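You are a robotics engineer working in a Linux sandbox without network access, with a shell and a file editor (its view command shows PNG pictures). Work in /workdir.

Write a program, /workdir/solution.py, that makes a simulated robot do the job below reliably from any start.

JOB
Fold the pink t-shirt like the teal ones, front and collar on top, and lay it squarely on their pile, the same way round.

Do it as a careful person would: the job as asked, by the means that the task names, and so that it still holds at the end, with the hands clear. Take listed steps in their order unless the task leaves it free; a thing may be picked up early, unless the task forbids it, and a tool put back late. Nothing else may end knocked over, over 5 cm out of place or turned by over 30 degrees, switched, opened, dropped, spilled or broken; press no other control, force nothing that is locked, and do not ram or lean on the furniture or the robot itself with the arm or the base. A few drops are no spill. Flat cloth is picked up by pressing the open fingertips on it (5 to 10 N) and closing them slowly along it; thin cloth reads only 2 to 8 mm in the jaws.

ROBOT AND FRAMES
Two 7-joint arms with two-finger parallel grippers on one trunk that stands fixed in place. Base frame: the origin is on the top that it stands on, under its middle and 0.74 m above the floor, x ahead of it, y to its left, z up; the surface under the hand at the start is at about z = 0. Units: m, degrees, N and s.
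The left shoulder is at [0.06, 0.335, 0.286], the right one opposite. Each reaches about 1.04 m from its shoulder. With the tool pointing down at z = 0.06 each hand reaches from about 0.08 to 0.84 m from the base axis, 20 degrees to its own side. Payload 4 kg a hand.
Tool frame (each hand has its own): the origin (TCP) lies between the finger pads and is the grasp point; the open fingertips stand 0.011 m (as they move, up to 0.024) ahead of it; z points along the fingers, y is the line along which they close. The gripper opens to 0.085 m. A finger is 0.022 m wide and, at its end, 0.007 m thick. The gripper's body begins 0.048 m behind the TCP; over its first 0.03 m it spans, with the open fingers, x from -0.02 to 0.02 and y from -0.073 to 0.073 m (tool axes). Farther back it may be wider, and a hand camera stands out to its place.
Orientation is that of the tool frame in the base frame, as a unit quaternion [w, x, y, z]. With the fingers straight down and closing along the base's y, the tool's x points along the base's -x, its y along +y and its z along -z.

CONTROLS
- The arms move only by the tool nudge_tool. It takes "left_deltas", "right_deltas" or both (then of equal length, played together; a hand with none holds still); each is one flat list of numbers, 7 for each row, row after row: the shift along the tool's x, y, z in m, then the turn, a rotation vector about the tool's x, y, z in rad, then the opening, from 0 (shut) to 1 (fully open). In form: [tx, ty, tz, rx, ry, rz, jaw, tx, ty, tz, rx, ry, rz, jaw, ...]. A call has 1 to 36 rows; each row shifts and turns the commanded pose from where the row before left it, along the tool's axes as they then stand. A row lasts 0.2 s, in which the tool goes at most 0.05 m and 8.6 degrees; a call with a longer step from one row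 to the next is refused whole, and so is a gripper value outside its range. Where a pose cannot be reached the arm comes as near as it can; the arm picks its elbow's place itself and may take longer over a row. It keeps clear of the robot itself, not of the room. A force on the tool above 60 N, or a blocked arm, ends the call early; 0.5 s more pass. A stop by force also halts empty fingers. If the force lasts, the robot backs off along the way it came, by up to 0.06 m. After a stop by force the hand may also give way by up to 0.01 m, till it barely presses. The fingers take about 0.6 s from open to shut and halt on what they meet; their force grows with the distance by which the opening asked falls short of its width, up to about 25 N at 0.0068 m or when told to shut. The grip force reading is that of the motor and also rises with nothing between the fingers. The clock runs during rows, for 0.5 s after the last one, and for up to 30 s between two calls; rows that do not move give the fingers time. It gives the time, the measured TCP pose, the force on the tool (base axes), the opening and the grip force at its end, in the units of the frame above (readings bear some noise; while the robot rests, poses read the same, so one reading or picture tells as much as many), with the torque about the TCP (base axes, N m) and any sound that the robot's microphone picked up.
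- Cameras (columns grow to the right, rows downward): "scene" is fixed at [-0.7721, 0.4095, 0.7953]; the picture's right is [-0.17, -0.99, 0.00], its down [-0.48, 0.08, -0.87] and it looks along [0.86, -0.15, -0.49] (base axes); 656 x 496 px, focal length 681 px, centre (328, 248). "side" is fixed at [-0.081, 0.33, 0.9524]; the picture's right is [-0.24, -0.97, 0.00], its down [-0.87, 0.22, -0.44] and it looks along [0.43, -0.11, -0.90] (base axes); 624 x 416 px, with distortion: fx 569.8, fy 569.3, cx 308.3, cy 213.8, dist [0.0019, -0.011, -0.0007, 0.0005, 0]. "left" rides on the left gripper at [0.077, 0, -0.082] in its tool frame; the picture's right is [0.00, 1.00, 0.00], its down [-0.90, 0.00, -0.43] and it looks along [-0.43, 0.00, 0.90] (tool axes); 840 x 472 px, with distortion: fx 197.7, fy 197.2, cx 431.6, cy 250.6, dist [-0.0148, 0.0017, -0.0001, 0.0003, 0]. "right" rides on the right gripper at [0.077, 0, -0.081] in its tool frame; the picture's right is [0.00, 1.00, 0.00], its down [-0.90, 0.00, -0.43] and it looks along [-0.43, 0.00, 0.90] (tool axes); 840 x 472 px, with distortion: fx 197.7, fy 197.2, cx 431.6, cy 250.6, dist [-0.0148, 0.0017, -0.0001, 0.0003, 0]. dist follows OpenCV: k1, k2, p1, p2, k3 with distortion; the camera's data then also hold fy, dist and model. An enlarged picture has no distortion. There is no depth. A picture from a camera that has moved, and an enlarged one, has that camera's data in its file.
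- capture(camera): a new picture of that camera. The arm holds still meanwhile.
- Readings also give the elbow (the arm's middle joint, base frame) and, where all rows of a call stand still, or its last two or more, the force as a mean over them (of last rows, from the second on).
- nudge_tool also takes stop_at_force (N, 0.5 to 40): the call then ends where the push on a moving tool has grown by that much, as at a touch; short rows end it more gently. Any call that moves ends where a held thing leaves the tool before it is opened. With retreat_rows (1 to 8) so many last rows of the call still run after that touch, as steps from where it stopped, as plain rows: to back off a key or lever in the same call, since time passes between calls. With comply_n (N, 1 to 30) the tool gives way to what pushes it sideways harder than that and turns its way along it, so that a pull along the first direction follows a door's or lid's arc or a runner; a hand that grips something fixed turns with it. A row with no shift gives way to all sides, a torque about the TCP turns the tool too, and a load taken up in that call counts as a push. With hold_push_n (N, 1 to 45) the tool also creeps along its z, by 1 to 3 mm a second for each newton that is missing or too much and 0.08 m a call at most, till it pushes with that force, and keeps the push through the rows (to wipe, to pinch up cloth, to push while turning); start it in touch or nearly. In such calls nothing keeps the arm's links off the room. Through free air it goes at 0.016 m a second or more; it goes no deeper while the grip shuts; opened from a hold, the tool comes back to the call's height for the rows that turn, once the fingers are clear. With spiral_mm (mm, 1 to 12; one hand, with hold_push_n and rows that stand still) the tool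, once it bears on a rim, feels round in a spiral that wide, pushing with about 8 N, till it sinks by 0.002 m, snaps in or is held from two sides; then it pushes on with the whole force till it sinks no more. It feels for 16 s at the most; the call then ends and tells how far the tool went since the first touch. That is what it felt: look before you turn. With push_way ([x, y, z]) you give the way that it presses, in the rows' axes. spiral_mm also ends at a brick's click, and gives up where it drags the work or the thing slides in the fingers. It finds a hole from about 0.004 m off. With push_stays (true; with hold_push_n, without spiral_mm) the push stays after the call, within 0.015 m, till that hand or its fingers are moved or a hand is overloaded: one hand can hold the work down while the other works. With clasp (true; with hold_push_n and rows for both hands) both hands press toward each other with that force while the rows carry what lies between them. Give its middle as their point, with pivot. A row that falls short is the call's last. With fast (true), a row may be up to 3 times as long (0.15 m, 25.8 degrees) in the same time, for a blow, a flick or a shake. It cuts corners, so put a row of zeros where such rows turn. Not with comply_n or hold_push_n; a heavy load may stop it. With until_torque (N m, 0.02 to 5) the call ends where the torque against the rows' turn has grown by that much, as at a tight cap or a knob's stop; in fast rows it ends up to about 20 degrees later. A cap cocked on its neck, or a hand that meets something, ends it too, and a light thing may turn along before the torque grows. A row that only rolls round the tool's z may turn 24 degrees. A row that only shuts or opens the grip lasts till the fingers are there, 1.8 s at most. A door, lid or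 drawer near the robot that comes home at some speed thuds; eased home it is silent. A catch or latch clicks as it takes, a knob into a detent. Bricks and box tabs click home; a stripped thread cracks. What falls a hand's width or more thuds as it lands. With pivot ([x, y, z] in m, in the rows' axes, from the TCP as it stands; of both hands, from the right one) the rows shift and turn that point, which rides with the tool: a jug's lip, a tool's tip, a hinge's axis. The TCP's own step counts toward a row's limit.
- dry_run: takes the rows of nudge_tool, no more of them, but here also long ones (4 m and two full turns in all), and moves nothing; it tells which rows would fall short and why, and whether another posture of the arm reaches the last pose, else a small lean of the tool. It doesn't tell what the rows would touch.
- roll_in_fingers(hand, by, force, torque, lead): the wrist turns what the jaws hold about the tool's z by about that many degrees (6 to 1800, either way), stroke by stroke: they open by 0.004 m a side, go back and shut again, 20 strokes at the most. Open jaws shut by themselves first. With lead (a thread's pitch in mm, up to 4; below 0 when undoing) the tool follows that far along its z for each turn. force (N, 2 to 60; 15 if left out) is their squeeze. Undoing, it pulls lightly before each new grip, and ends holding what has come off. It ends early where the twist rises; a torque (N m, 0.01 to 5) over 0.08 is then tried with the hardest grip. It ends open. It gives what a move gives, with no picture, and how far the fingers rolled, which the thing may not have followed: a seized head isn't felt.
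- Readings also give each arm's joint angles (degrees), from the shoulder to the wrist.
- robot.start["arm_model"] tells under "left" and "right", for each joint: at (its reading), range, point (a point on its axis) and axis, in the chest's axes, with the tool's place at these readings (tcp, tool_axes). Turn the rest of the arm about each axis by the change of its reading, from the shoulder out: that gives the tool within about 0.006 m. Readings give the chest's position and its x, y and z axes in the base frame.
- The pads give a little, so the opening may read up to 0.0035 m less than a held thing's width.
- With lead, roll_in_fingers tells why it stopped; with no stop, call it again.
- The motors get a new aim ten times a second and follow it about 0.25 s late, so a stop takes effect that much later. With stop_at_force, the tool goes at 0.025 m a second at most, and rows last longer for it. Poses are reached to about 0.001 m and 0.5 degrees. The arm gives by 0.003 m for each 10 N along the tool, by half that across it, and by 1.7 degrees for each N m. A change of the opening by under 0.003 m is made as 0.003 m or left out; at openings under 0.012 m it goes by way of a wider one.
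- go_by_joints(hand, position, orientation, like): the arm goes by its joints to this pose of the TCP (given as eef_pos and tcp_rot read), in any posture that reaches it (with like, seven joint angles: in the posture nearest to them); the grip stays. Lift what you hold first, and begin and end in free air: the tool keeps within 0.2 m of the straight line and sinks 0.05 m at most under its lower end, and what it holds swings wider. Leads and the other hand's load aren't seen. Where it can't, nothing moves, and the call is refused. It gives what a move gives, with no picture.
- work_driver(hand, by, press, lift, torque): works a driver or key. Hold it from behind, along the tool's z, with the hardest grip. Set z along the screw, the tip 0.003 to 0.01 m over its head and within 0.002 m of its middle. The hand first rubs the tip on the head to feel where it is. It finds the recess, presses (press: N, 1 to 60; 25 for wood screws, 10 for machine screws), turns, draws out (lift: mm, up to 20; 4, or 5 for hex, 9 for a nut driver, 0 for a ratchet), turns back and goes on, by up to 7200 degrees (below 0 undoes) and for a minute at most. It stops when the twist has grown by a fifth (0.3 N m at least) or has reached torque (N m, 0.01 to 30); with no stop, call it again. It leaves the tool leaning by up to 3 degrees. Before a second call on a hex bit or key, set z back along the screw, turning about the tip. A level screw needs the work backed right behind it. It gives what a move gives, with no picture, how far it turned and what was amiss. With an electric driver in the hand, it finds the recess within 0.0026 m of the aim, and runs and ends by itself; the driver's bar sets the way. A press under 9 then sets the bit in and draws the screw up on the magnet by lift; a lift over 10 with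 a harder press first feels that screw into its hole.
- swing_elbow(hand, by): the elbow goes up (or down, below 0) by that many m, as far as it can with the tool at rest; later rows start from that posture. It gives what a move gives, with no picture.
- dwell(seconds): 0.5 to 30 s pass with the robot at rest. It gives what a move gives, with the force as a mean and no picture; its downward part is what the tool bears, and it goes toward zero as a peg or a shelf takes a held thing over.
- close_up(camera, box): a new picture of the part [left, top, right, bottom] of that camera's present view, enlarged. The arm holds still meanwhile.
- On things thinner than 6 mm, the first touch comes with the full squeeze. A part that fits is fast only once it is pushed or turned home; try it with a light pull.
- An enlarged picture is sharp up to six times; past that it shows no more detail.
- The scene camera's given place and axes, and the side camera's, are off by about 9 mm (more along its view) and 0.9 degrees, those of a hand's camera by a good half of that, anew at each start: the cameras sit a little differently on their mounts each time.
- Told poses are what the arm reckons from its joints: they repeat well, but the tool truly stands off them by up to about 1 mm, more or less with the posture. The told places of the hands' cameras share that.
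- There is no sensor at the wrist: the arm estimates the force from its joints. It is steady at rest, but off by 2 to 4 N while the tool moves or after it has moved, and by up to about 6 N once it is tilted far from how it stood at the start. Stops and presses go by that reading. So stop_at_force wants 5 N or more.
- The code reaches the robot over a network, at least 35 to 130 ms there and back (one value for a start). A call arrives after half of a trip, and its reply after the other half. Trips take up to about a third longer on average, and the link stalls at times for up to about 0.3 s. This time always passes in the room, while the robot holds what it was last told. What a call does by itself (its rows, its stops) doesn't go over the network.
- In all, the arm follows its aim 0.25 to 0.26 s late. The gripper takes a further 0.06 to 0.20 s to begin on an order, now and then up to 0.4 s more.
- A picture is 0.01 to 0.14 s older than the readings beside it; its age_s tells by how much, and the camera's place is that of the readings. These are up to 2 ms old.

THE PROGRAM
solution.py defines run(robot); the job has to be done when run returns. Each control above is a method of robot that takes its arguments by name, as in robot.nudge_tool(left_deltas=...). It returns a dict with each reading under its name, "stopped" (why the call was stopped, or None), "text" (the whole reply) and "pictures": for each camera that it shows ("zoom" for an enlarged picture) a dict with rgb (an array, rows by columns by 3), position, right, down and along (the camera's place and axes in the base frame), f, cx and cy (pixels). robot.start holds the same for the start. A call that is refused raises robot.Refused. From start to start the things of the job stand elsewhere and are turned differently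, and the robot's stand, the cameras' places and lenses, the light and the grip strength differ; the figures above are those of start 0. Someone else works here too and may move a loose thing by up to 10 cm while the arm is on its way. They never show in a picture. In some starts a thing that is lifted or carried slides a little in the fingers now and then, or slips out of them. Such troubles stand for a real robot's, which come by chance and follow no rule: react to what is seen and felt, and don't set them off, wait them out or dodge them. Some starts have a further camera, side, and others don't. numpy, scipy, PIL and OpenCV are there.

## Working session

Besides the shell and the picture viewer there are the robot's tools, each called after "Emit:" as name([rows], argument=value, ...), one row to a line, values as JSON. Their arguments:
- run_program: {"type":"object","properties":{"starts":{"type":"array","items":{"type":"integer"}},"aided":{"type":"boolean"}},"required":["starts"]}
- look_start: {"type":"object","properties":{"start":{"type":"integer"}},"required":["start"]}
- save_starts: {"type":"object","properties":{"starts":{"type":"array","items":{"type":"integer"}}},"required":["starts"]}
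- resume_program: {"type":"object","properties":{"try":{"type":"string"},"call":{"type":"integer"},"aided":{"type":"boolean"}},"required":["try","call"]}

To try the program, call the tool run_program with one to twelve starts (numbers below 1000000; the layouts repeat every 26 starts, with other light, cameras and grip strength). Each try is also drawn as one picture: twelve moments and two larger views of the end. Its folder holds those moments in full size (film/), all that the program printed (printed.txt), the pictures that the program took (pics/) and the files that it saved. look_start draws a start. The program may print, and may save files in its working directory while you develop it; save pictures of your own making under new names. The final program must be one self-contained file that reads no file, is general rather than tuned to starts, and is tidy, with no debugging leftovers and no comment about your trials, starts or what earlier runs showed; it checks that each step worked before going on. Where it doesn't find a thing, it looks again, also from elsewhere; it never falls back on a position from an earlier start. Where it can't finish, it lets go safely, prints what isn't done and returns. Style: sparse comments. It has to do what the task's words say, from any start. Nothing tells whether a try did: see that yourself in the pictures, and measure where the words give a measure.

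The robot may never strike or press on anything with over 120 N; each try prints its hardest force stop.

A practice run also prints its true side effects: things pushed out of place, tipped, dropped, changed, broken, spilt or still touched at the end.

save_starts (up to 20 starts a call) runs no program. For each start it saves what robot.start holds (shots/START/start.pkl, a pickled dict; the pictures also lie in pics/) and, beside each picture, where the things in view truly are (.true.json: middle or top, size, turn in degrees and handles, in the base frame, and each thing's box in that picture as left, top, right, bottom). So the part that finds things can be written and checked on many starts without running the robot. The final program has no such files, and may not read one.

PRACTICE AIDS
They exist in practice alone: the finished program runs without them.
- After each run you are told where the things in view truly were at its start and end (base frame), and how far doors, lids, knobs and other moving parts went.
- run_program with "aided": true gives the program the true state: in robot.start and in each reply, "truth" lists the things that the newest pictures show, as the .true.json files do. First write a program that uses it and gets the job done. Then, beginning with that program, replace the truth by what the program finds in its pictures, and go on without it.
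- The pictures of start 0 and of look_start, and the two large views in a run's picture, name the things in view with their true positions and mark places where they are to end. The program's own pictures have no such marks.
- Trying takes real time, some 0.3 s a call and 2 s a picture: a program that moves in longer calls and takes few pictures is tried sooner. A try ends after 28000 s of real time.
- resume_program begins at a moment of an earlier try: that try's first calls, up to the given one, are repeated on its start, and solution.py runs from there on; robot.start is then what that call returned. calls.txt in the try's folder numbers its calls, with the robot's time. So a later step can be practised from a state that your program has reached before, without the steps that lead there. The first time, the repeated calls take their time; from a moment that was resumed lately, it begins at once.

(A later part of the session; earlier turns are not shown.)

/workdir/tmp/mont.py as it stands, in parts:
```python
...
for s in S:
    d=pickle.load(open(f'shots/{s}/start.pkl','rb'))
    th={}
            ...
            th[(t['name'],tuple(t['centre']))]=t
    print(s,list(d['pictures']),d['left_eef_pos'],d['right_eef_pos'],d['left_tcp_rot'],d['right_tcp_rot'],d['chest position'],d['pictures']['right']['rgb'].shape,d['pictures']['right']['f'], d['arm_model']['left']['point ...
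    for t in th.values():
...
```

View /workdir/tmp/m_scene0.jpg

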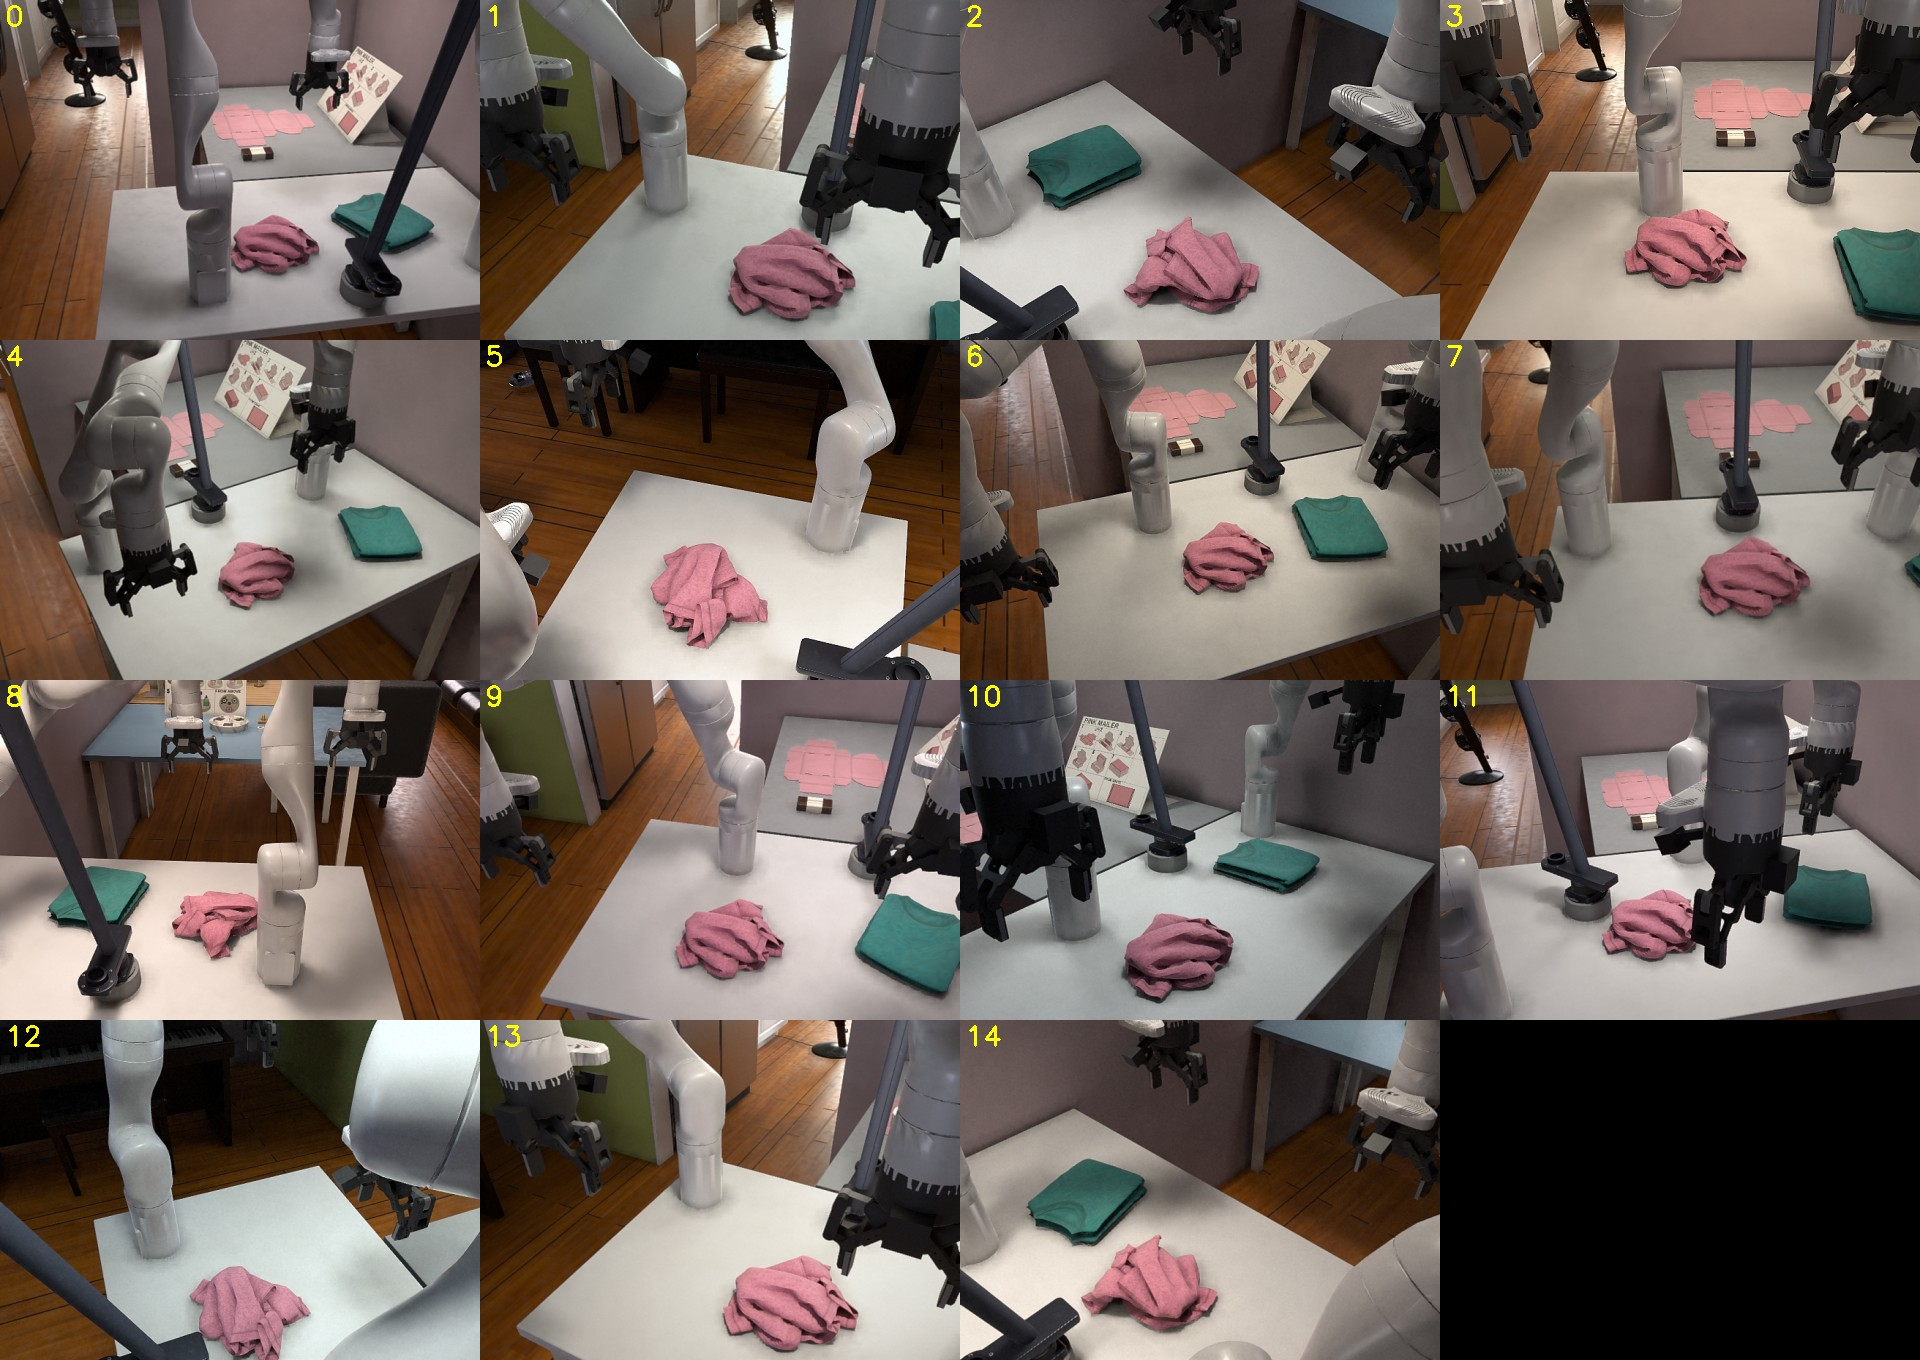

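View /workdir/tmp/m_side0.jpg

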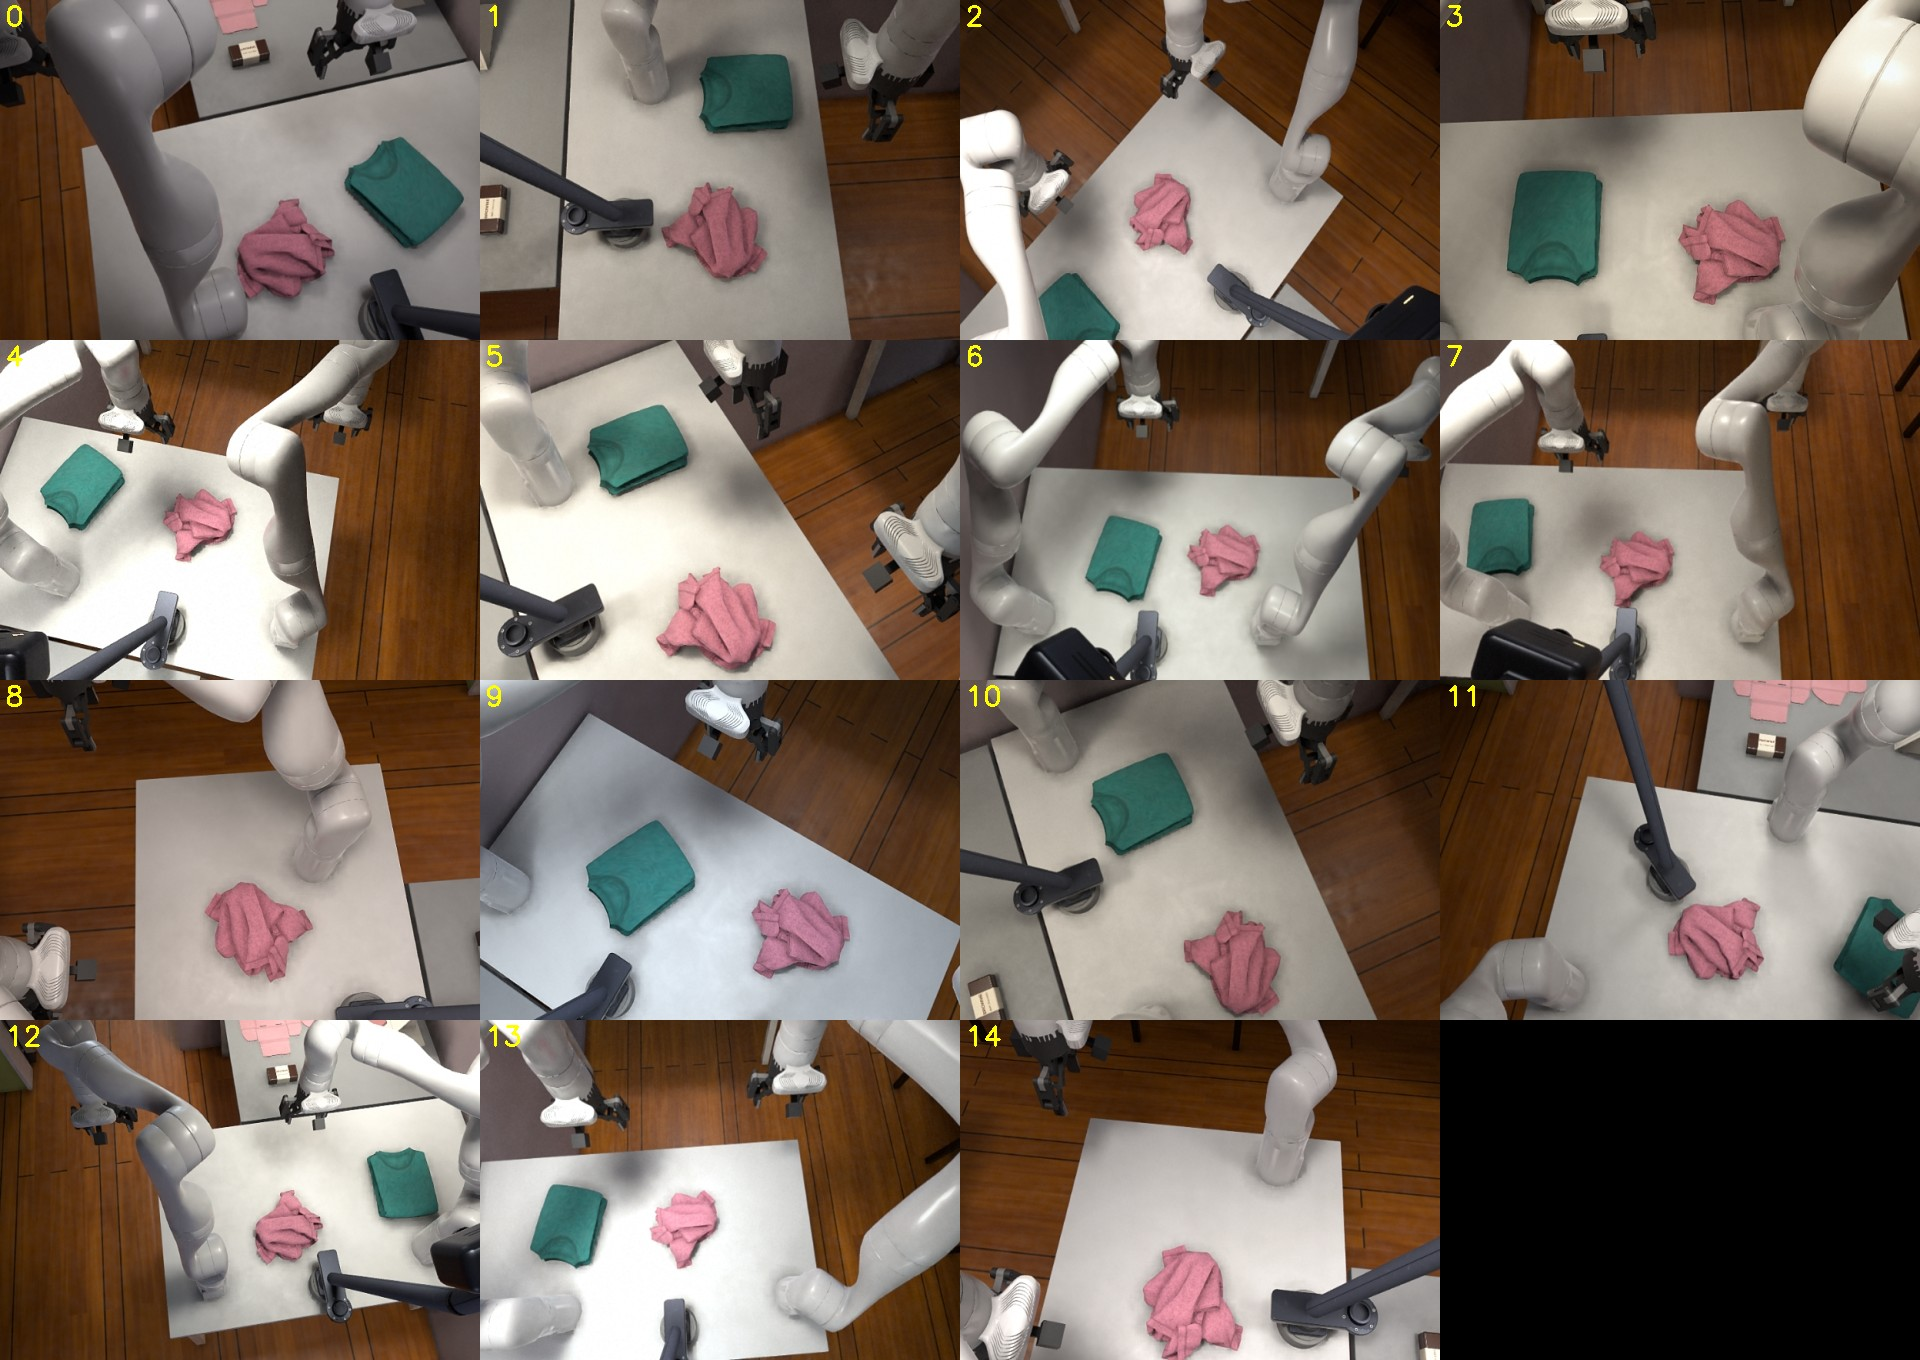

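View /workdir/tmp/m_right0.jpg

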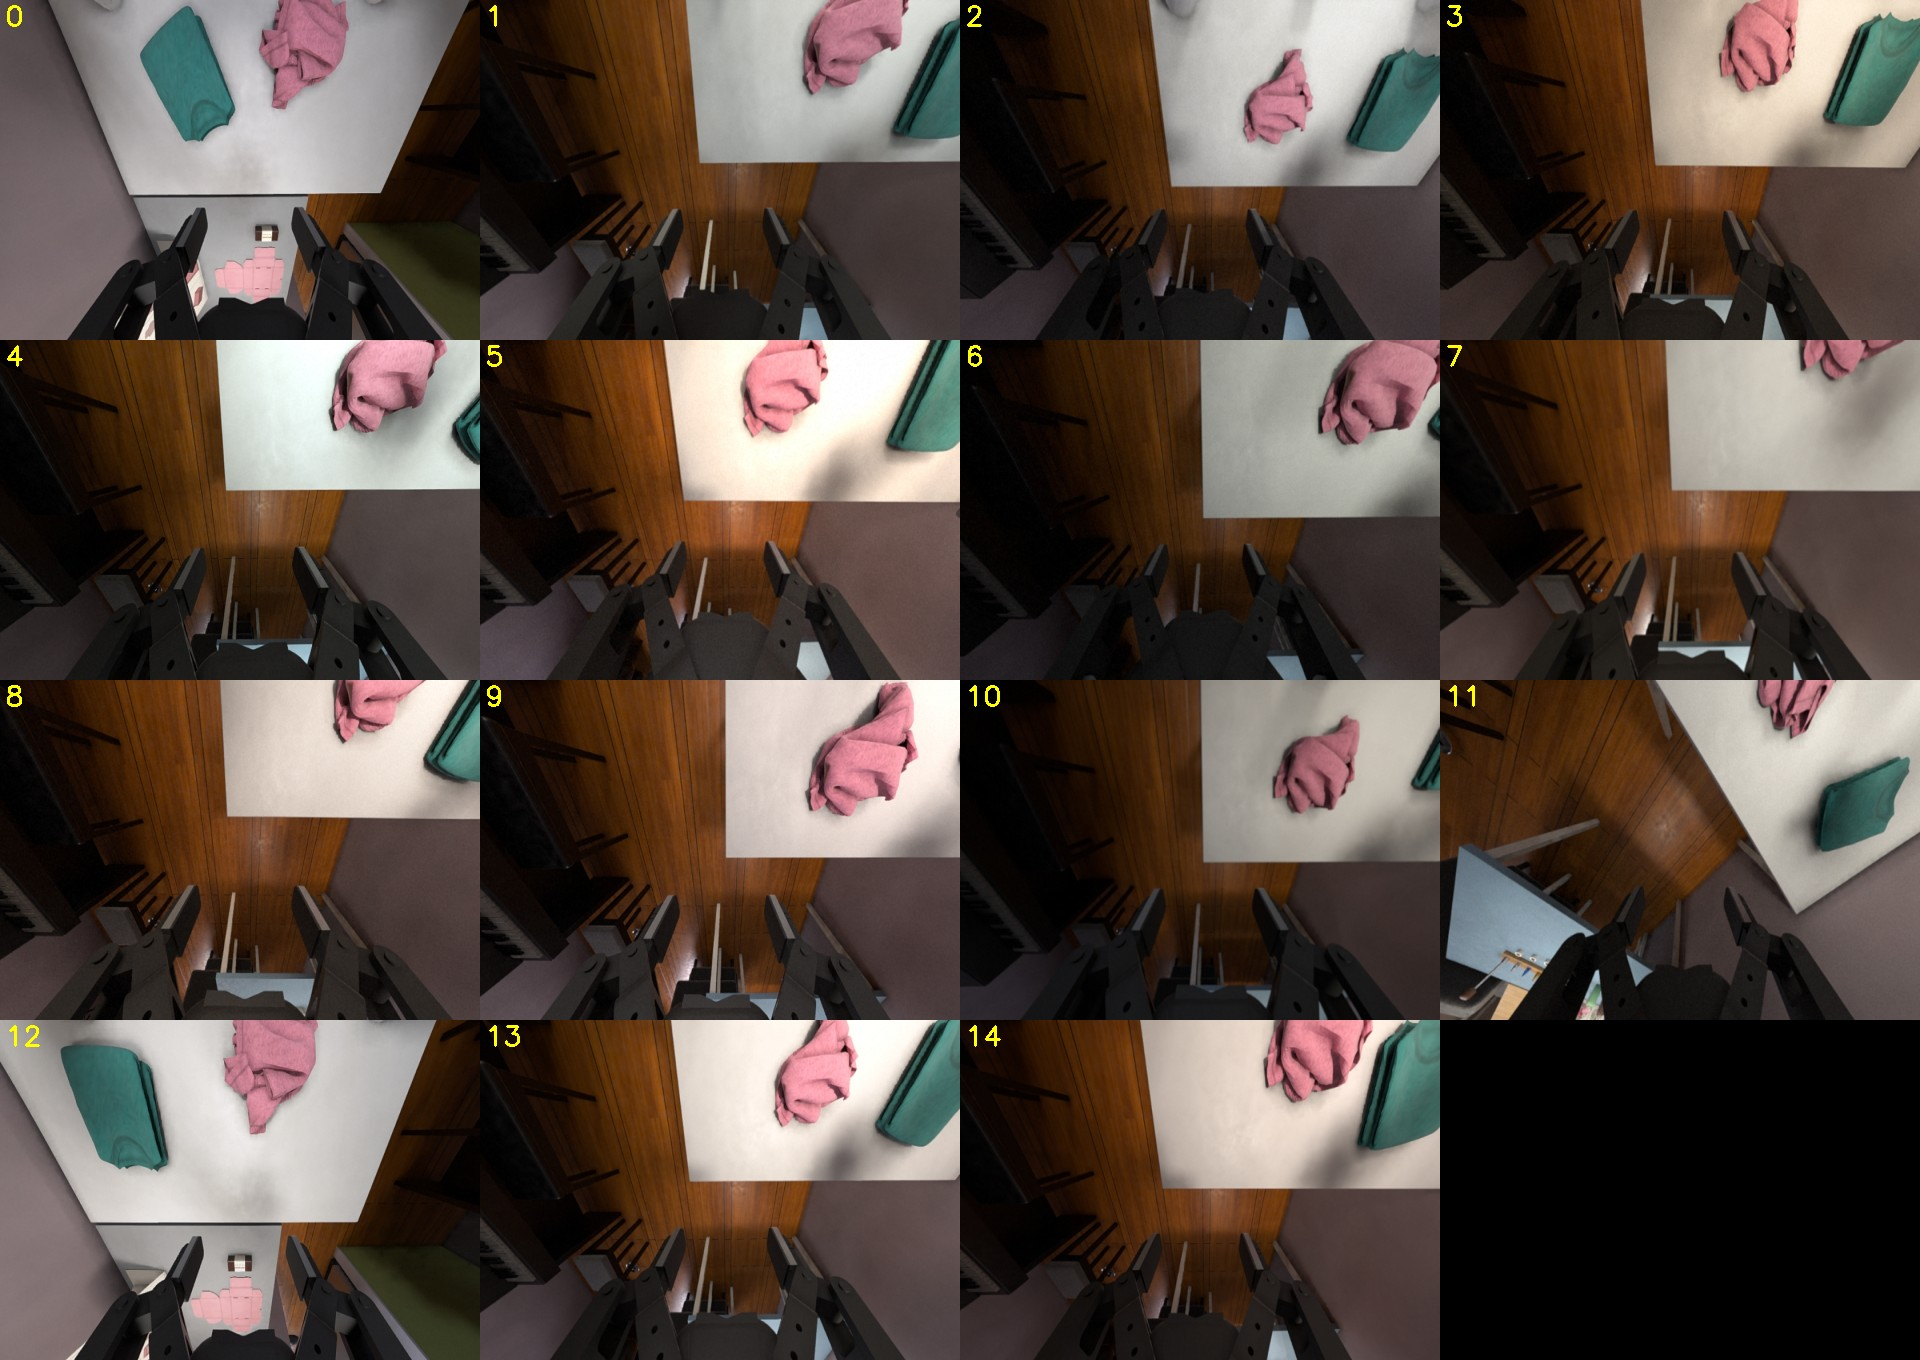

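```bash
cd /workdir; cat > tmp/top.py <<'E'
import pickle,json,glob,numpy as np,cv2
from PIL import Image
def proj(p,P):
    d=P-np.array(p['position']); z=d@np.array(p['along']); x=d@np.array(p['right'])/z; y=d@np.array(p['down'])/z
    ok=z>0.02
    if 'dist' in p:
        k1,k2,p1,p2,k3=p['dist']; r=x*x+y*y; s=1+k1*r+k2*r*r+k3*r**3
        ok&=r<7
        x,y=x*s+2*p1*x*y+p2*(r+2*x*x), y*s+p1*(r+2*y*y)+2*p2*x*y
    u=p['f']*x+p['cx']; v=p.get('fy',p['f'])*y+p['cy']
    h,w=p['rgb'].shape[:2]
    ok&=(u>=0)&(u<w-1)&(v>=0)&(v<h-1)
    return u,v,ok
res=0.004
xs=np.arange(0.85,-0.35,-res); ys=np.arange(0.8,-0.8,-res)
X,Y=np.meshgrid(xs,ys,indexing='ij'); P=np.stack([X,Y,0*X],-1)
ims=[]
for s in range(26):
    d=pickle.load(open(f'shots/{s}/start.pkl','rb'))
    best=np.zeros(X.shape+(3,),np.uint8); 
    for c in ['scene','side','left','right']:
        if c not in d['pictures']: continue
        p=d['pictures'][c]; u,v,ok=proj(p,P)
        im=cv2.remap(p['rgb'],u.astype('f4'),v.astype('f4'),cv2.INTER_LINEAR)
        if c in('left','right'): ok&=(im.max(-1)>60)|(best.max(-1)==0)
        best[ok]=im[ok]
    for g in np.arange(-0.6,0.81,0.2):
        r=int((0.85-g)/res); c=int((0.8-g)/res)
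        col=(255,0,0) if abs(g)<1e-6 else (0,0,255)
        cv2.line(best,(0,r),(999,r),col,1); cv2.line(best,(c,0),(c,999),col,1)
    cv2.putText(best,str(s),(5,25),0,0.9,(255,255,0),2)
    ims.append(best)
while len(ims)<30: ims.append(ims[0]*0)
Image.fromarray(np.vstack([np.hstack(ims[i*5:i*5+5]) for i in range(6)])).save('tmp/top.jpg',quality=90)
E
python3 tmp/top.py
```

```text
/workdir/tmp/top.py:24: RuntimeWarning: overflow encountered in cast
  im=cv2.remap(p['rgb'],u.astype('f4'),v.astype('f4'),cv2.INTER_LINEAR)
```

View /workdir/tmp/top.jpg

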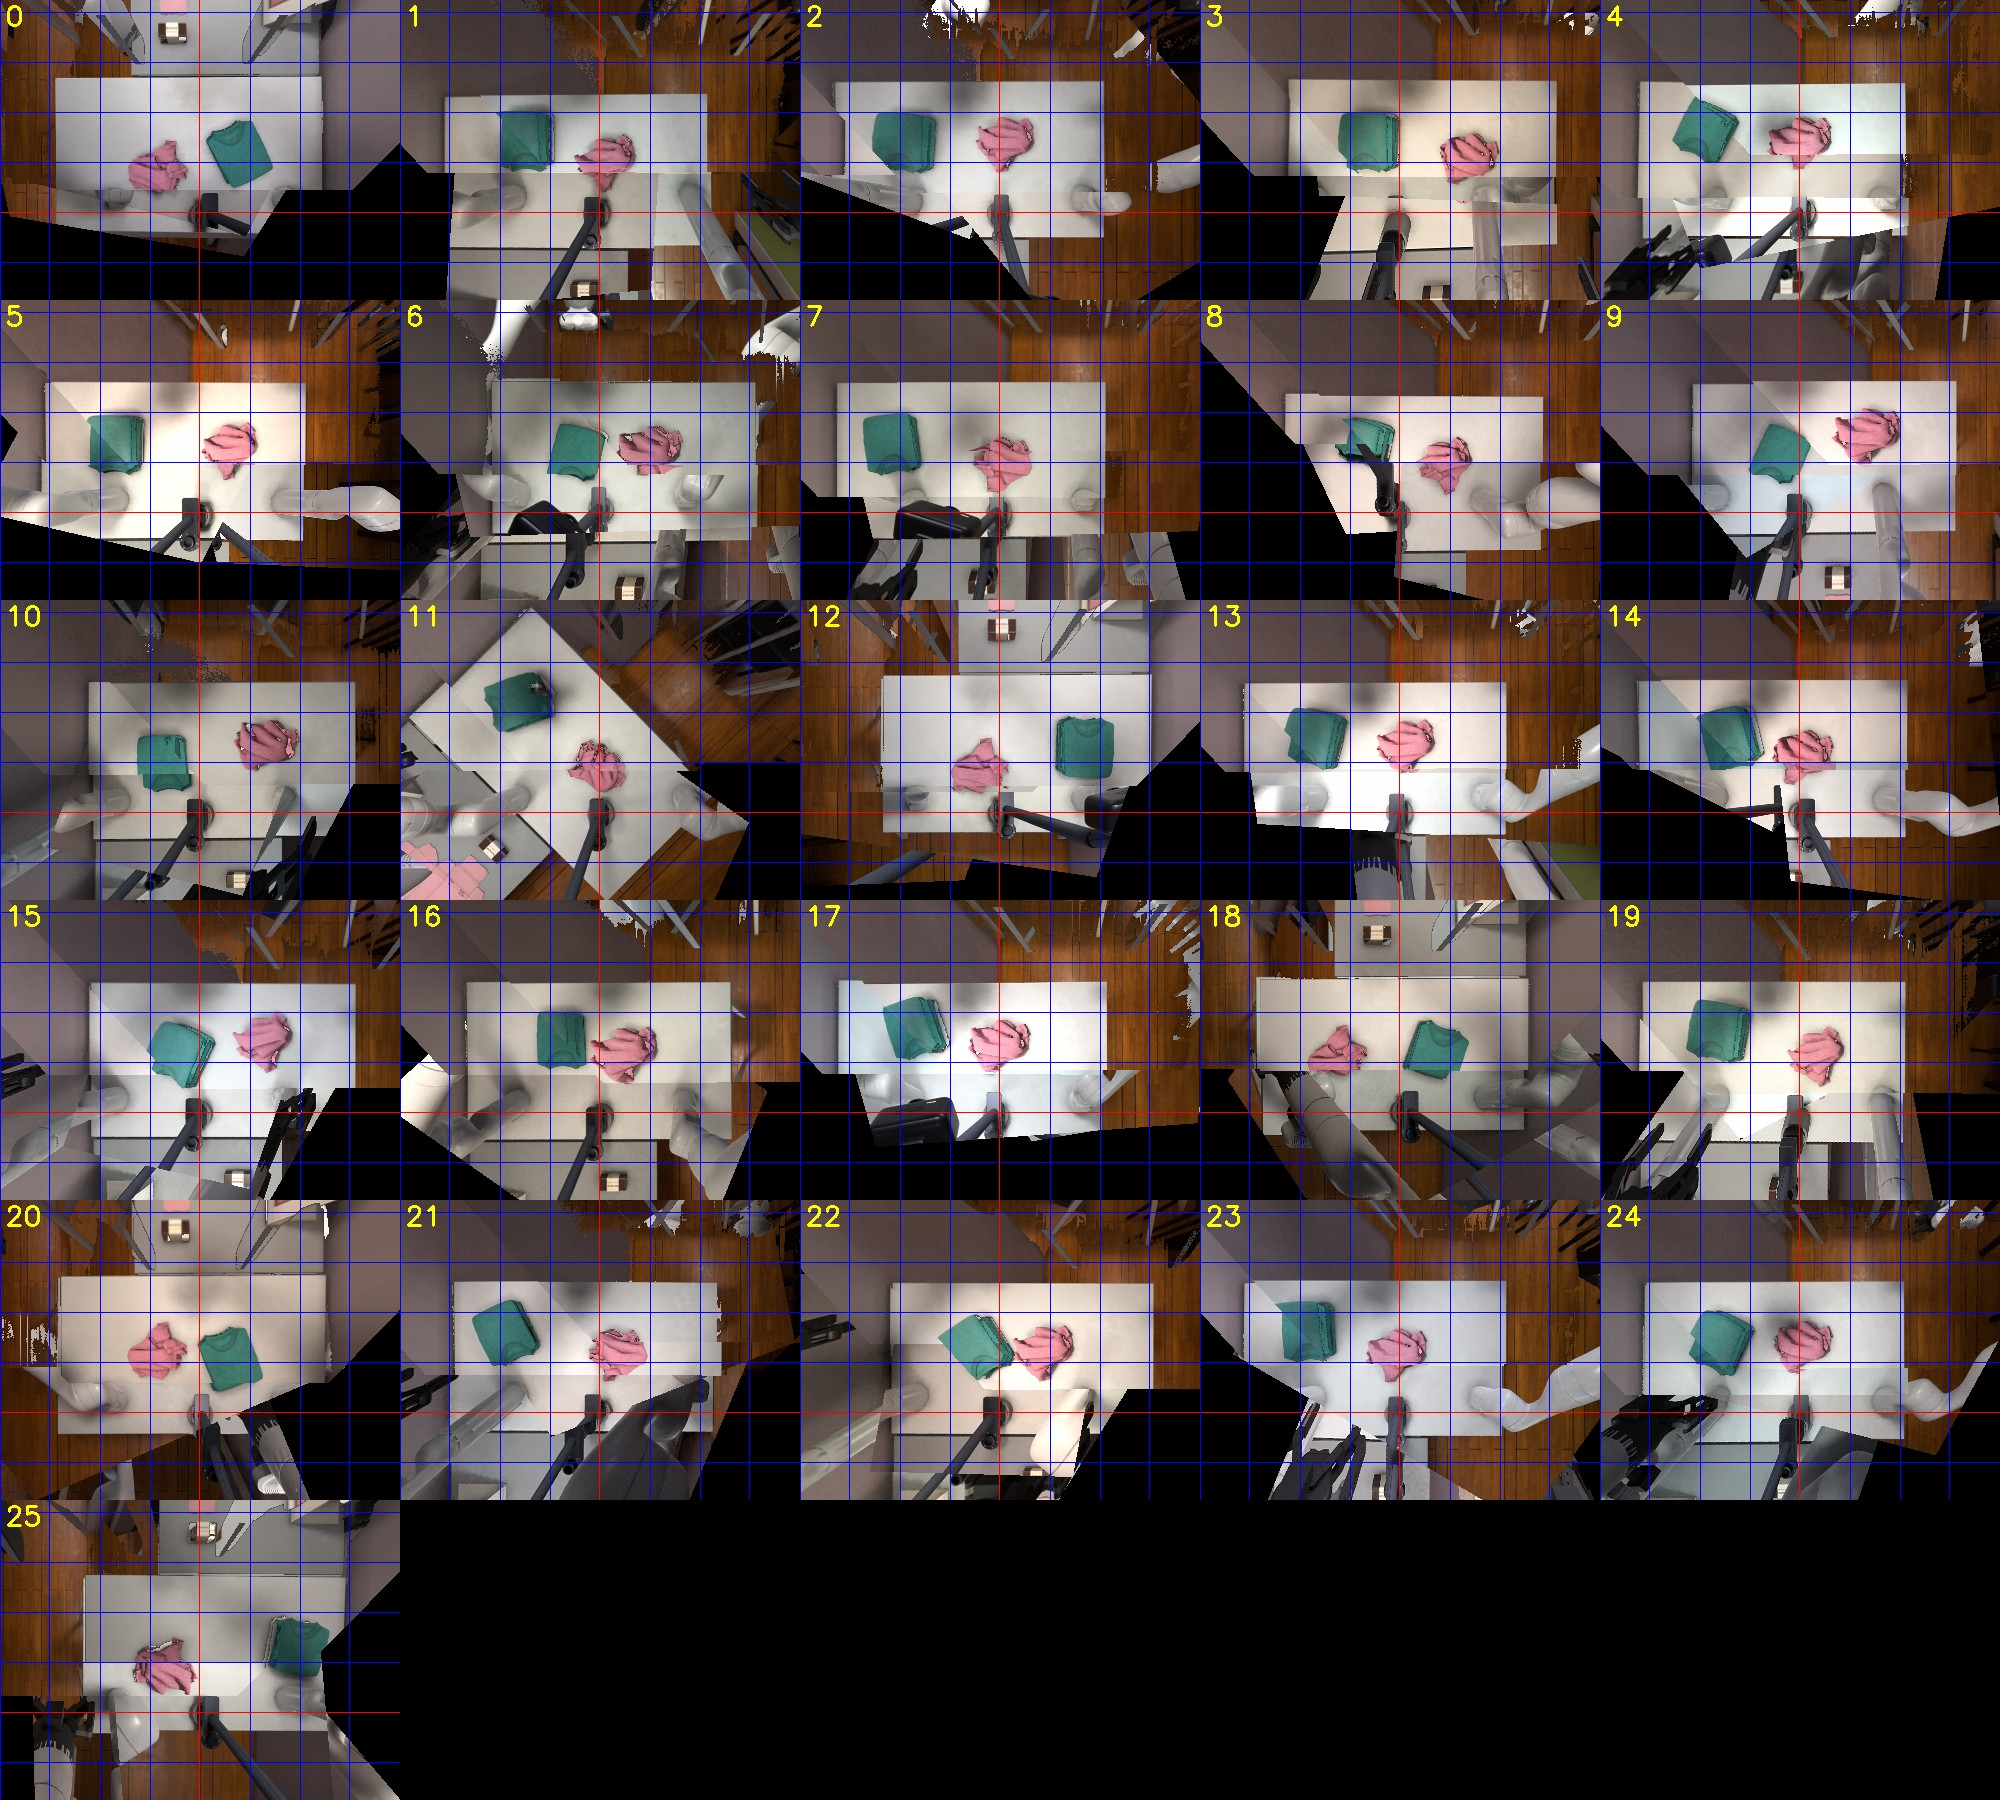

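```bash
cd /workdir; cat > base.py <<'E'
import time, pickle
import numpy as np, cv2
from scipy.spatial.transform import Rotation as Rot
from PIL import Image

H = ('left', 'right')
def down(yaw=0.0, tilt=0.0):
    return Rot.from_euler('z', yaw, degrees=True) * Rot.from_euler('y', -tilt, degrees=True) * Rot.from_quat([0, 1, 0, 0])

class Bot:
    def __init__(s, robot):
        s.r = robot; s.last = robot.start; s.jaw = {h: min(1.0, robot.start[h + '_opening'] / 0.085) for h in H}; s.n = 0
        s.t0 = time.time()
    def pos(s, h): return np.array(s.last[h + '_eef_pos'])
    def rot(s, h):
        w, x, y, z = s.last[h + '_tcp_rot']; return Rot.from_quat([x, y, z, w])
    def log(s, *a): print('[%.1f|%.0f]' % (s.last['t'], time.time() - s.t0), *a, flush=True)
    def take(s, r):
        if 'left_eef_pos' in r: s.last = r
        return r
    def rows(s, h, poses):
        p, R = s.pos(h), s.rot(h); out = []
        for q, Q, j in poses:
            out += list(R.inv().apply(q - p)) + list((R.inv() * Q).as_rotvec()) + [j]
            p, R = q, Q
        return [float(v) for v in out]
    def play(s, paths, **kw):
        n = len(next(iter(paths.values())))
        for i in range(0, n, 36):
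            r = s.take(s.r.nudge_tool(**{h + '_deltas': s.rows(h, p[i:i + 36]) for h, p in paths.items()}, **kw))
            for h, p in paths.items(): s.jaw[h] = p[i:i + 36][-1][2]
            if r['stopped']: s.log('stopped', r['stopped']); break
        return r
    def move(s, goals, step=0.045, n=1, **kw):
        G = {}
        for h, g in goals.items():
            p = s.pos(h) if g[0] is None else np.array(g[0], float)
            R = s.rot(h) if len(g) < 2 or g[1] is None else g[1]
            j = s.jaw[h] if len(g) < 3 else g[2]
            G[h] = p, R, j
            n = max(n, int(np.ceil(np.linalg.norm(p - s.pos(h)) / step)), int(np.ceil((s.rot(h).inv() * R).magnitude() / 0.14)))
        paths = {}
        for h, (p, R, j) in G.items():
            v = (s.rot(h).inv() * R).as_rotvec()
            paths[h] = [(s.pos(h) + (p - s.pos(h)) * k / n, s.rot(h) * Rot.from_rotvec(v * k / n), s.jaw[h] + (j - s.jaw[h]) * k / n) for k in range(1, n + 1)]
        return s.play(paths, **kw)
    def shot(s, cam, box=None):
        r = s.r.capture(camera=cam) if box is None else s.r.close_up(camera=cam, box=[int(v) for v in box])
        return r['pictures'][cam if box is None else 'zoom']
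    def pink(s, r=None):
        r = r or s.last
        t = r.get('truth'); t = t['things'] if isinstance(t, dict) else t
        for x in t or []:
            if 'pink t' in x['name']: return x

def project(p, P):
    d = np.asarray(P, float) - np.array(p['position']); z = d @ np.array(p['along'])
    x = d @ np.array(p['right']) / z; y = d @ np.array(p['down']) / z
    if 'dist' in p:
        k1, k2, p1, p2, k3 = p['dist']; r = x * x + y * y; k = 1 + k1 * r + k2 * r * r + k3 * r ** 3
        x, y = x * k + 2 * p1 * x * y + p2 * (r + 2 * x * x), y * k + p1 * (r + 2 * y * y) + 2 * p2 * x * y
    return np.stack([p['f'] * x + p['cx'], p.get('fy', p['f']) * y + p['cy']], -1)
E
cat > p1.py <<'E'
def run(robot):
    b = Bot(robot)
    print(robot.start.get('truth'))
    t = b.pink(); c = np.array(t['centre'])
    r = b.move({'left': ([0.3, 0.33, 0.25], down(0, -20)), 'right': ([c[0], c[1], 0.2], down(0,-20))})
    b.log(r['text'], list(r.keys()), list(r.get('pictures', {})))
    p = b.shot('right'); b.log('shot')
    u, v = project(p, c); z = b.shot('right', [u - 130, v - 130, u + 130, v + 130]); b.log('zoom', {k: v for k, v in z.items() if k != 'rgb'}, z['rgb'].shape)
    p = b.shot('left'); u, v = project(p, [0.284, 0.344, 0.04]); z = b.shot('left', [u - 130, v - 130, u + 130, v + 130])
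    b.move({'right': ([c[0], c[1], 0.11], down(0), 0.6)}); b.log('above')
    r = b.move({'right': ([c[0], c[1], 0.04], down(0))}, step=0.02); b.log(r['text'])
    r = b.move({'right': (None, None, 0)}, n=6); b.log(r['text'])
    r = b.move({'right': ([c[0], c[1], 0.55], down(0)), 'left': ([0.35, 0.4, 0.3], down(-90, 60))}); b.log(r['text'])
    for cam in ('left', 'scene', 'side'):
        r = robot.capture(camera=cam); b.log(r.get('truth'))
E
cat base.py p1.py > solution.py
```

```text
(no output)
```

Emit:
run_program(starts=[2], aided=true)

```text
start 2: the program ran to its end; ended at 13 s after 12 calls; force stops 0; side effects: none; picture: runs/003_start2/film.png
truly, at the start (base frame, m): pink t-shirt middle [0.282, -0.033, 0.028], its own corners (two of the hem, then the upper outer ends) [[0.346, -0.049, 0.002], [0.314, 0.038, 0.002], [0.283, 0.064, 0.001], [0.329, -0.114, 0.001]], the middle of its top edge [0.181, -0.015, 0.002], 20% lying open; folded teal t-shirt middle [0.284, 0.344, 0.031], turned 84.0 degrees; folded teal t-shirt middle [0.274, 0.347, 0.01], turned 82.0 degrees
truly, at the end (base frame, m): pink t-shirt middle [0.282, -0.033, 0.028], its own corners (two of the hem, then the upper outer ends) [[0.346, -0.049, 0.002], [0.314, 0.038, 0.002], [0.283, 0.064, 0.001], [0.329, -0.114, 0.001]], the middle of its top edge [0.181, -0.015, 0.002], 20% lying open; folded teal t-shirt middle [0.284, 0.344, 0.031], turned 84.0 degrees; folded teal t-shirt middle [0.274, 0.347, 0.01], turned 82.0 degrees
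0, 88.6, 89.5]
right_elbow: [0.3489, -0.3522, 0.5908]
left joints allow a turn about the tool's z of: [60.0, -360.0]
right joints allow a turn about the tool's z of: [280.0, -90.0]
the left upper arm leant on something, up to 56 N
chest position: [0.0001, -0.0001, 0.2856]
chest axes: [[1.0, 0.0, 0.0], [0.0, 1.0, 0.0], [0.0, 0.0, 1.0]]
hardest press of base, trunk or arm so far: 38 N
stops so far: 1
stopped in row 6 (left hand): the arm was blocked (upper arm on something outside); the commanded pose is now the measured one
[12.5|34] [{'name': 'pink t-shirt', 'centre': [0.282, -0.033, 0.028], 'corners': [[0.376, -0.108, 0.013], [0.294, 0.079, 0.011], [0.164, 0.012, 0.008], [0.281, -0.132, 0.038]], 'top_z': 0.073, 'own_corners': [[0.346, -0.049, 0.002], [0.314, 0.038, 0.002], [0.283, 0.064, 0.001], [0.329, -0.114, 0.001]], 'lies_open': 0.2, 'neck': [0.181, -0.015, 0.002]}, {'name': 'folded teal t-shirt', 'centre': [0.284, 0.344, 0.031], 'size': [0.189, 0.229, 0.021], 'yaw': 84.0, 'tilt': 0, 'foot_top_z': [0.021, 0.042]}, {'name': 'folded teal t-shirt', 'centre': [0.274, 0.347, 0.01], 'size': [0.189, 0.229, 0.021], 'yaw': 82.0, 'tilt': 0, 'foot_top_z': [-0.002, 0.022]}]
[12.5|35] [{'name': 'pink t-shirt', 'centre': [0.282, -0.033, 0.028], 'corners': [[0.376, -0.108, 0.013], [0.294, 0.079, 0.011], [0.164, 0.012, 0.008], [0.281, -0.132, 0.038]], 'top_z': 0.073, 'own_corners': [[0.346, -0.049, 0.002], [0.314, 0.038, 0.002], [0.283, 0.064, 0.001], [0.329, -0.114, 0.001]], 'lies_open': 0.2, 'neck': [0.181, -0.015, 0.002]}, {'name': 'folded teal t-shirt', 'centre': [0.284, 0.344, 0.031], 'size': [0.189, 0.229, 0.021], 'yaw': 84.0, 'tilt': 0, 'foot_top_z': [0.021, 0.042]}, {'name': 'folded teal t-shirt', 'centre': [0.274, 0.347, 0.01], 'size': [0.189, 0.229, 0.021], 'yaw': 82.0, 'tilt':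 0, 'foot_top_z': [-0.002, 0.022]}]
[12.5|36] [{'name': 'pink t-shirt', 'centre': [0.282, -0.033, 0.028], 'corners': [[0.376, -0.108, 0.013], [0.294, 0.079, 0.011], [0.164, 0.012, 0.008], [0.281, -0.132, 0.038]], 'top_z': 0.073, 'own_corners': [[0.346, -0.049, 0.002], [0.314, 0.038, 0.002], [0.283, 0.064, 0.001], [0.329, -0.114, 0.001]], 'lies_open': 0.2, 'neck': [0.181, -0.015, 0.002]}, {'name': 'folded teal t-shirt', 'centre': [0.284, 0.344, 0.031], 'size': [0.189, 0.229, 0.021], 'yaw': 84.0, 'tilt': 0, 'foot_top_z': [0.021, 0.042]}, {'name': 'folded teal t-shirt', 'centre': [0.274, 0.347, 0.01], 'size': [0.189, 0.229, 0.021], 'yaw': 82.0, 'tilt': 0, 'foot_top_z': [-0.002, 0.022]}]
```

```bash
cd /workdir; ls runs/003_start2 runs/003_start2/*/; cat runs/003_start2/calls.txt; grep -v "^chest\|truth\|'name'" runs/003_start2/printed.txt | cut -c1-600
```

```text
runs/003_start2:
calls.txt
film
film.png
pics
printed.txt
solution.py

runs/003_start2/film/:
00_0s.png
01_0s.png
02_5s.png
03_5s.png
04_5s.png
05_13s.png
06_13s.png
07_13s.png
08_13s.png
09_13s.png
10_13s.png
11_13s.png

runs/003_start2/pics/:
000_left.json
000_left.png
000_right.json
000_right.png
000_scene.json
000_scene.png
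000_side.json
000_side.png
002_right.json
002_right.png
003_zoom.json
003_zoom.png
004_left.json
004_left.png
005_zoom.json
005_zoom.png
012_left.json
012_left.png
013_scene.json
013_scene.png
014_side.json
014_side.png
1 3.4 s nudge_tool
2 3.4 s capture
3 3.5 s close_up
4 3.5 s capture
5 3.5 s close_up
6 5.2 s nudge_tool
7 6.5 s nudge_tool
8 9.4 s nudge_tool
9 12.5 s nudge_tool
10 12.6 s capture
11 12.6 s capture
12 12.7 s capture
[3.4|6] t: 3.4
left_eef_pos: [0.2998, 0.3291, 0.2503]
left_tcp_rot: [-0.174, -0.002, 0.985, 0.0]
left_contact_force: [-0.7, 0.1, 0.1]
left_wrist_torque: [0.22, -0.21, -0.11]
left_opening: 0.0853
left_gripper_force: 0.1
left_joint angles: [-18.9, 11.5, -22.2, 109.6, 3.1, 79.7, 175.1]
left_elbow: [0.135, 0.3621, 0.6991]
right_eef_pos: [0.2819, -0.0329, 0.1994]
right_tcp_rot: [-0.173, 0.004, 0.985, 0.001]
right_contact_force: [-0.2, 0.0, -1.5]
right_wrist_torque: [0.05, -0.06, 0.05]
right_opening: 0.0853
right_gripper_force: 0.1
right_joint angles: [175.3, -54.5, 94.1, 100.2, 35.2, 80.6, 91.5]
right_elbow: [0.3991, -0.345, 0.5349]
left joints allow a turn about the tool's z of: [0.0, -360.0]
right joints allow a turn about the tool's z of: [270.0, -90.0]
[3.4|8] shot
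[3.4|10] zoom {'position': array([ 0.2381, -0.0325,  0.3023]), 'right': array([0.0086, 1.    , 0.0018]), 'down': array([ 0.9954, -0.0086,  0.096 ]), 'along': array([ 0.096 ,  0.001 , -0.9954]), 'f': 355.3, 'cx': 421.3, 'cy': 216.1, 'age_s': 0.034} (475, 840, 3)
[5.2|16] above
[6.5|19] t: 6.5
left_eef_pos: [0.2998, 0.3291, 0.2503]
left_tcp_rot: [-0.174, -0.002, 0.985, 0.0]
left_contact_force: [-0.6, 0.1, 0.1]
left_wrist_torque: [0.23, -0.2, -0.1]
left_opening: 0.0853
left_gripper_force: 0.1
left_joint angles: [-18.9, 11.5, -22.2, 109.6, 3.1, 79.7, 175.1]
left_elbow: [0.135, 0.3621, 0.6991]
right_eef_pos: [0.2847, -0.0337, 0.1802]
right_tcp_rot: [-0.142, 0.003, 0.99, 0.005]
right_contact_force: [0.5, 0.8, 0.1]
right_wrist_torque: [-0.18, 0.08, 0.06]
right_opening: 0.0512
right_gripper_force: 0.0
right_joint angles: [175.4, -54.9, 94.1, 103.9, 39.6, 77.3, 88.5]
right_elbow: [0.4001, -0.345, 0.5331]
right hand out of reach, approached as far as the arm can: row 1 (row 1: joint 1 at its end (1 is at the shoulder); short by 0.009 m and 1.0 degrees)
right joints allow a turn about the tool's z of: [260.0, -90.0]
[9.4|24] t: 9.4
left_eef_pos: [0.2998, 0.3291, 0.2503]
left_tcp_rot: [-0.174, -0.002, 0.985, 0.0]
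left_contact_force: [-0.7, 0.1, 0.0]
left_mean force: [-0.64, 0.09, 0.03]
left_wrist_torque: [0.22, -0.21, -0.1]
left_opening: 0.0853
left_gripper_force: 0.1
left_joint angles: [-18.9, 11.5, -22.2, 109.6, 3.1, 79.7, 175.1]
left_elbow: [0.135, 0.3621, 0.6991]
right_eef_pos: [0.2847, -0.0337, 0.1801]
right_tcp_rot: [-0.142, 0.003, 0.99, 0.005]
right_contact_force: [0.5, 0.8, 0.1]
right_mean force: [0.48, 0.83, 0.08]
right_wrist_torque: [-0.19, 0.08, 0.07]
right_opening: 0.0
right_gripper_force: 20.2
right_joint angles: [175.4, -54.9, 94.1, 103.9, 39.6, 77.3, 88.5]
right_elbow: [0.4009, -0.3449, 0.5329]
right joints allow a turn about the tool's z of: [260.0, -90.0]
[12.5|32] stopped stopped in row 6 (left hand): the arm was blocked (upper arm on something outside); the commanded pose is now the measured one
[12.5|32] t: 12.5
left_eef_pos: [0.3135, 0.3375, 0.2647]
left_tcp_rot: [-0.015, 0.208, 0.972, -0.112]
left_contact_force: [-0.6, 0.3, -1.1]
left_wrist_torque: [0.08, -0.19, 0.01]
left_opening: 0.0853
left_gripper_force: 0.0
left_joint angles: [-81.8, 37.0, -103.4, 114.3, 23.6, 75.6, 173.7]
left_elbow: [0.0819, 0.577, 0.6261]
right_eef_pos: [0.2837, -0.0335, 0.2881]
right_tcp_rot: [-0.098, 0.005, 0.995, 0.006]
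right_contact_force: [0.6, 1.2, -0.9]
right_wrist_torque: [-0.18, 0.08, -0.01]
right_opening: 0.0
right_gripper_force: 19.9
right_joint angles: [173.5, -44.4, 85.8, 95.1, 33.0, 88.6, 89.5]
right_elbow: [0.3489, -0.3522, 0.5908]
left joints allow a turn about the tool's z of: [60.0, -360.0]
right joints allow a turn about the tool's z of: [280.0, -90.0]
the left upper arm leant on something, up to 56 N
hardest press of base, trunk or arm so far: 38 N
stops so far: 1
stopped in row 6 (left hand): the arm was blocked (upper arm on something outside); the commanded pose is now the measured one
```

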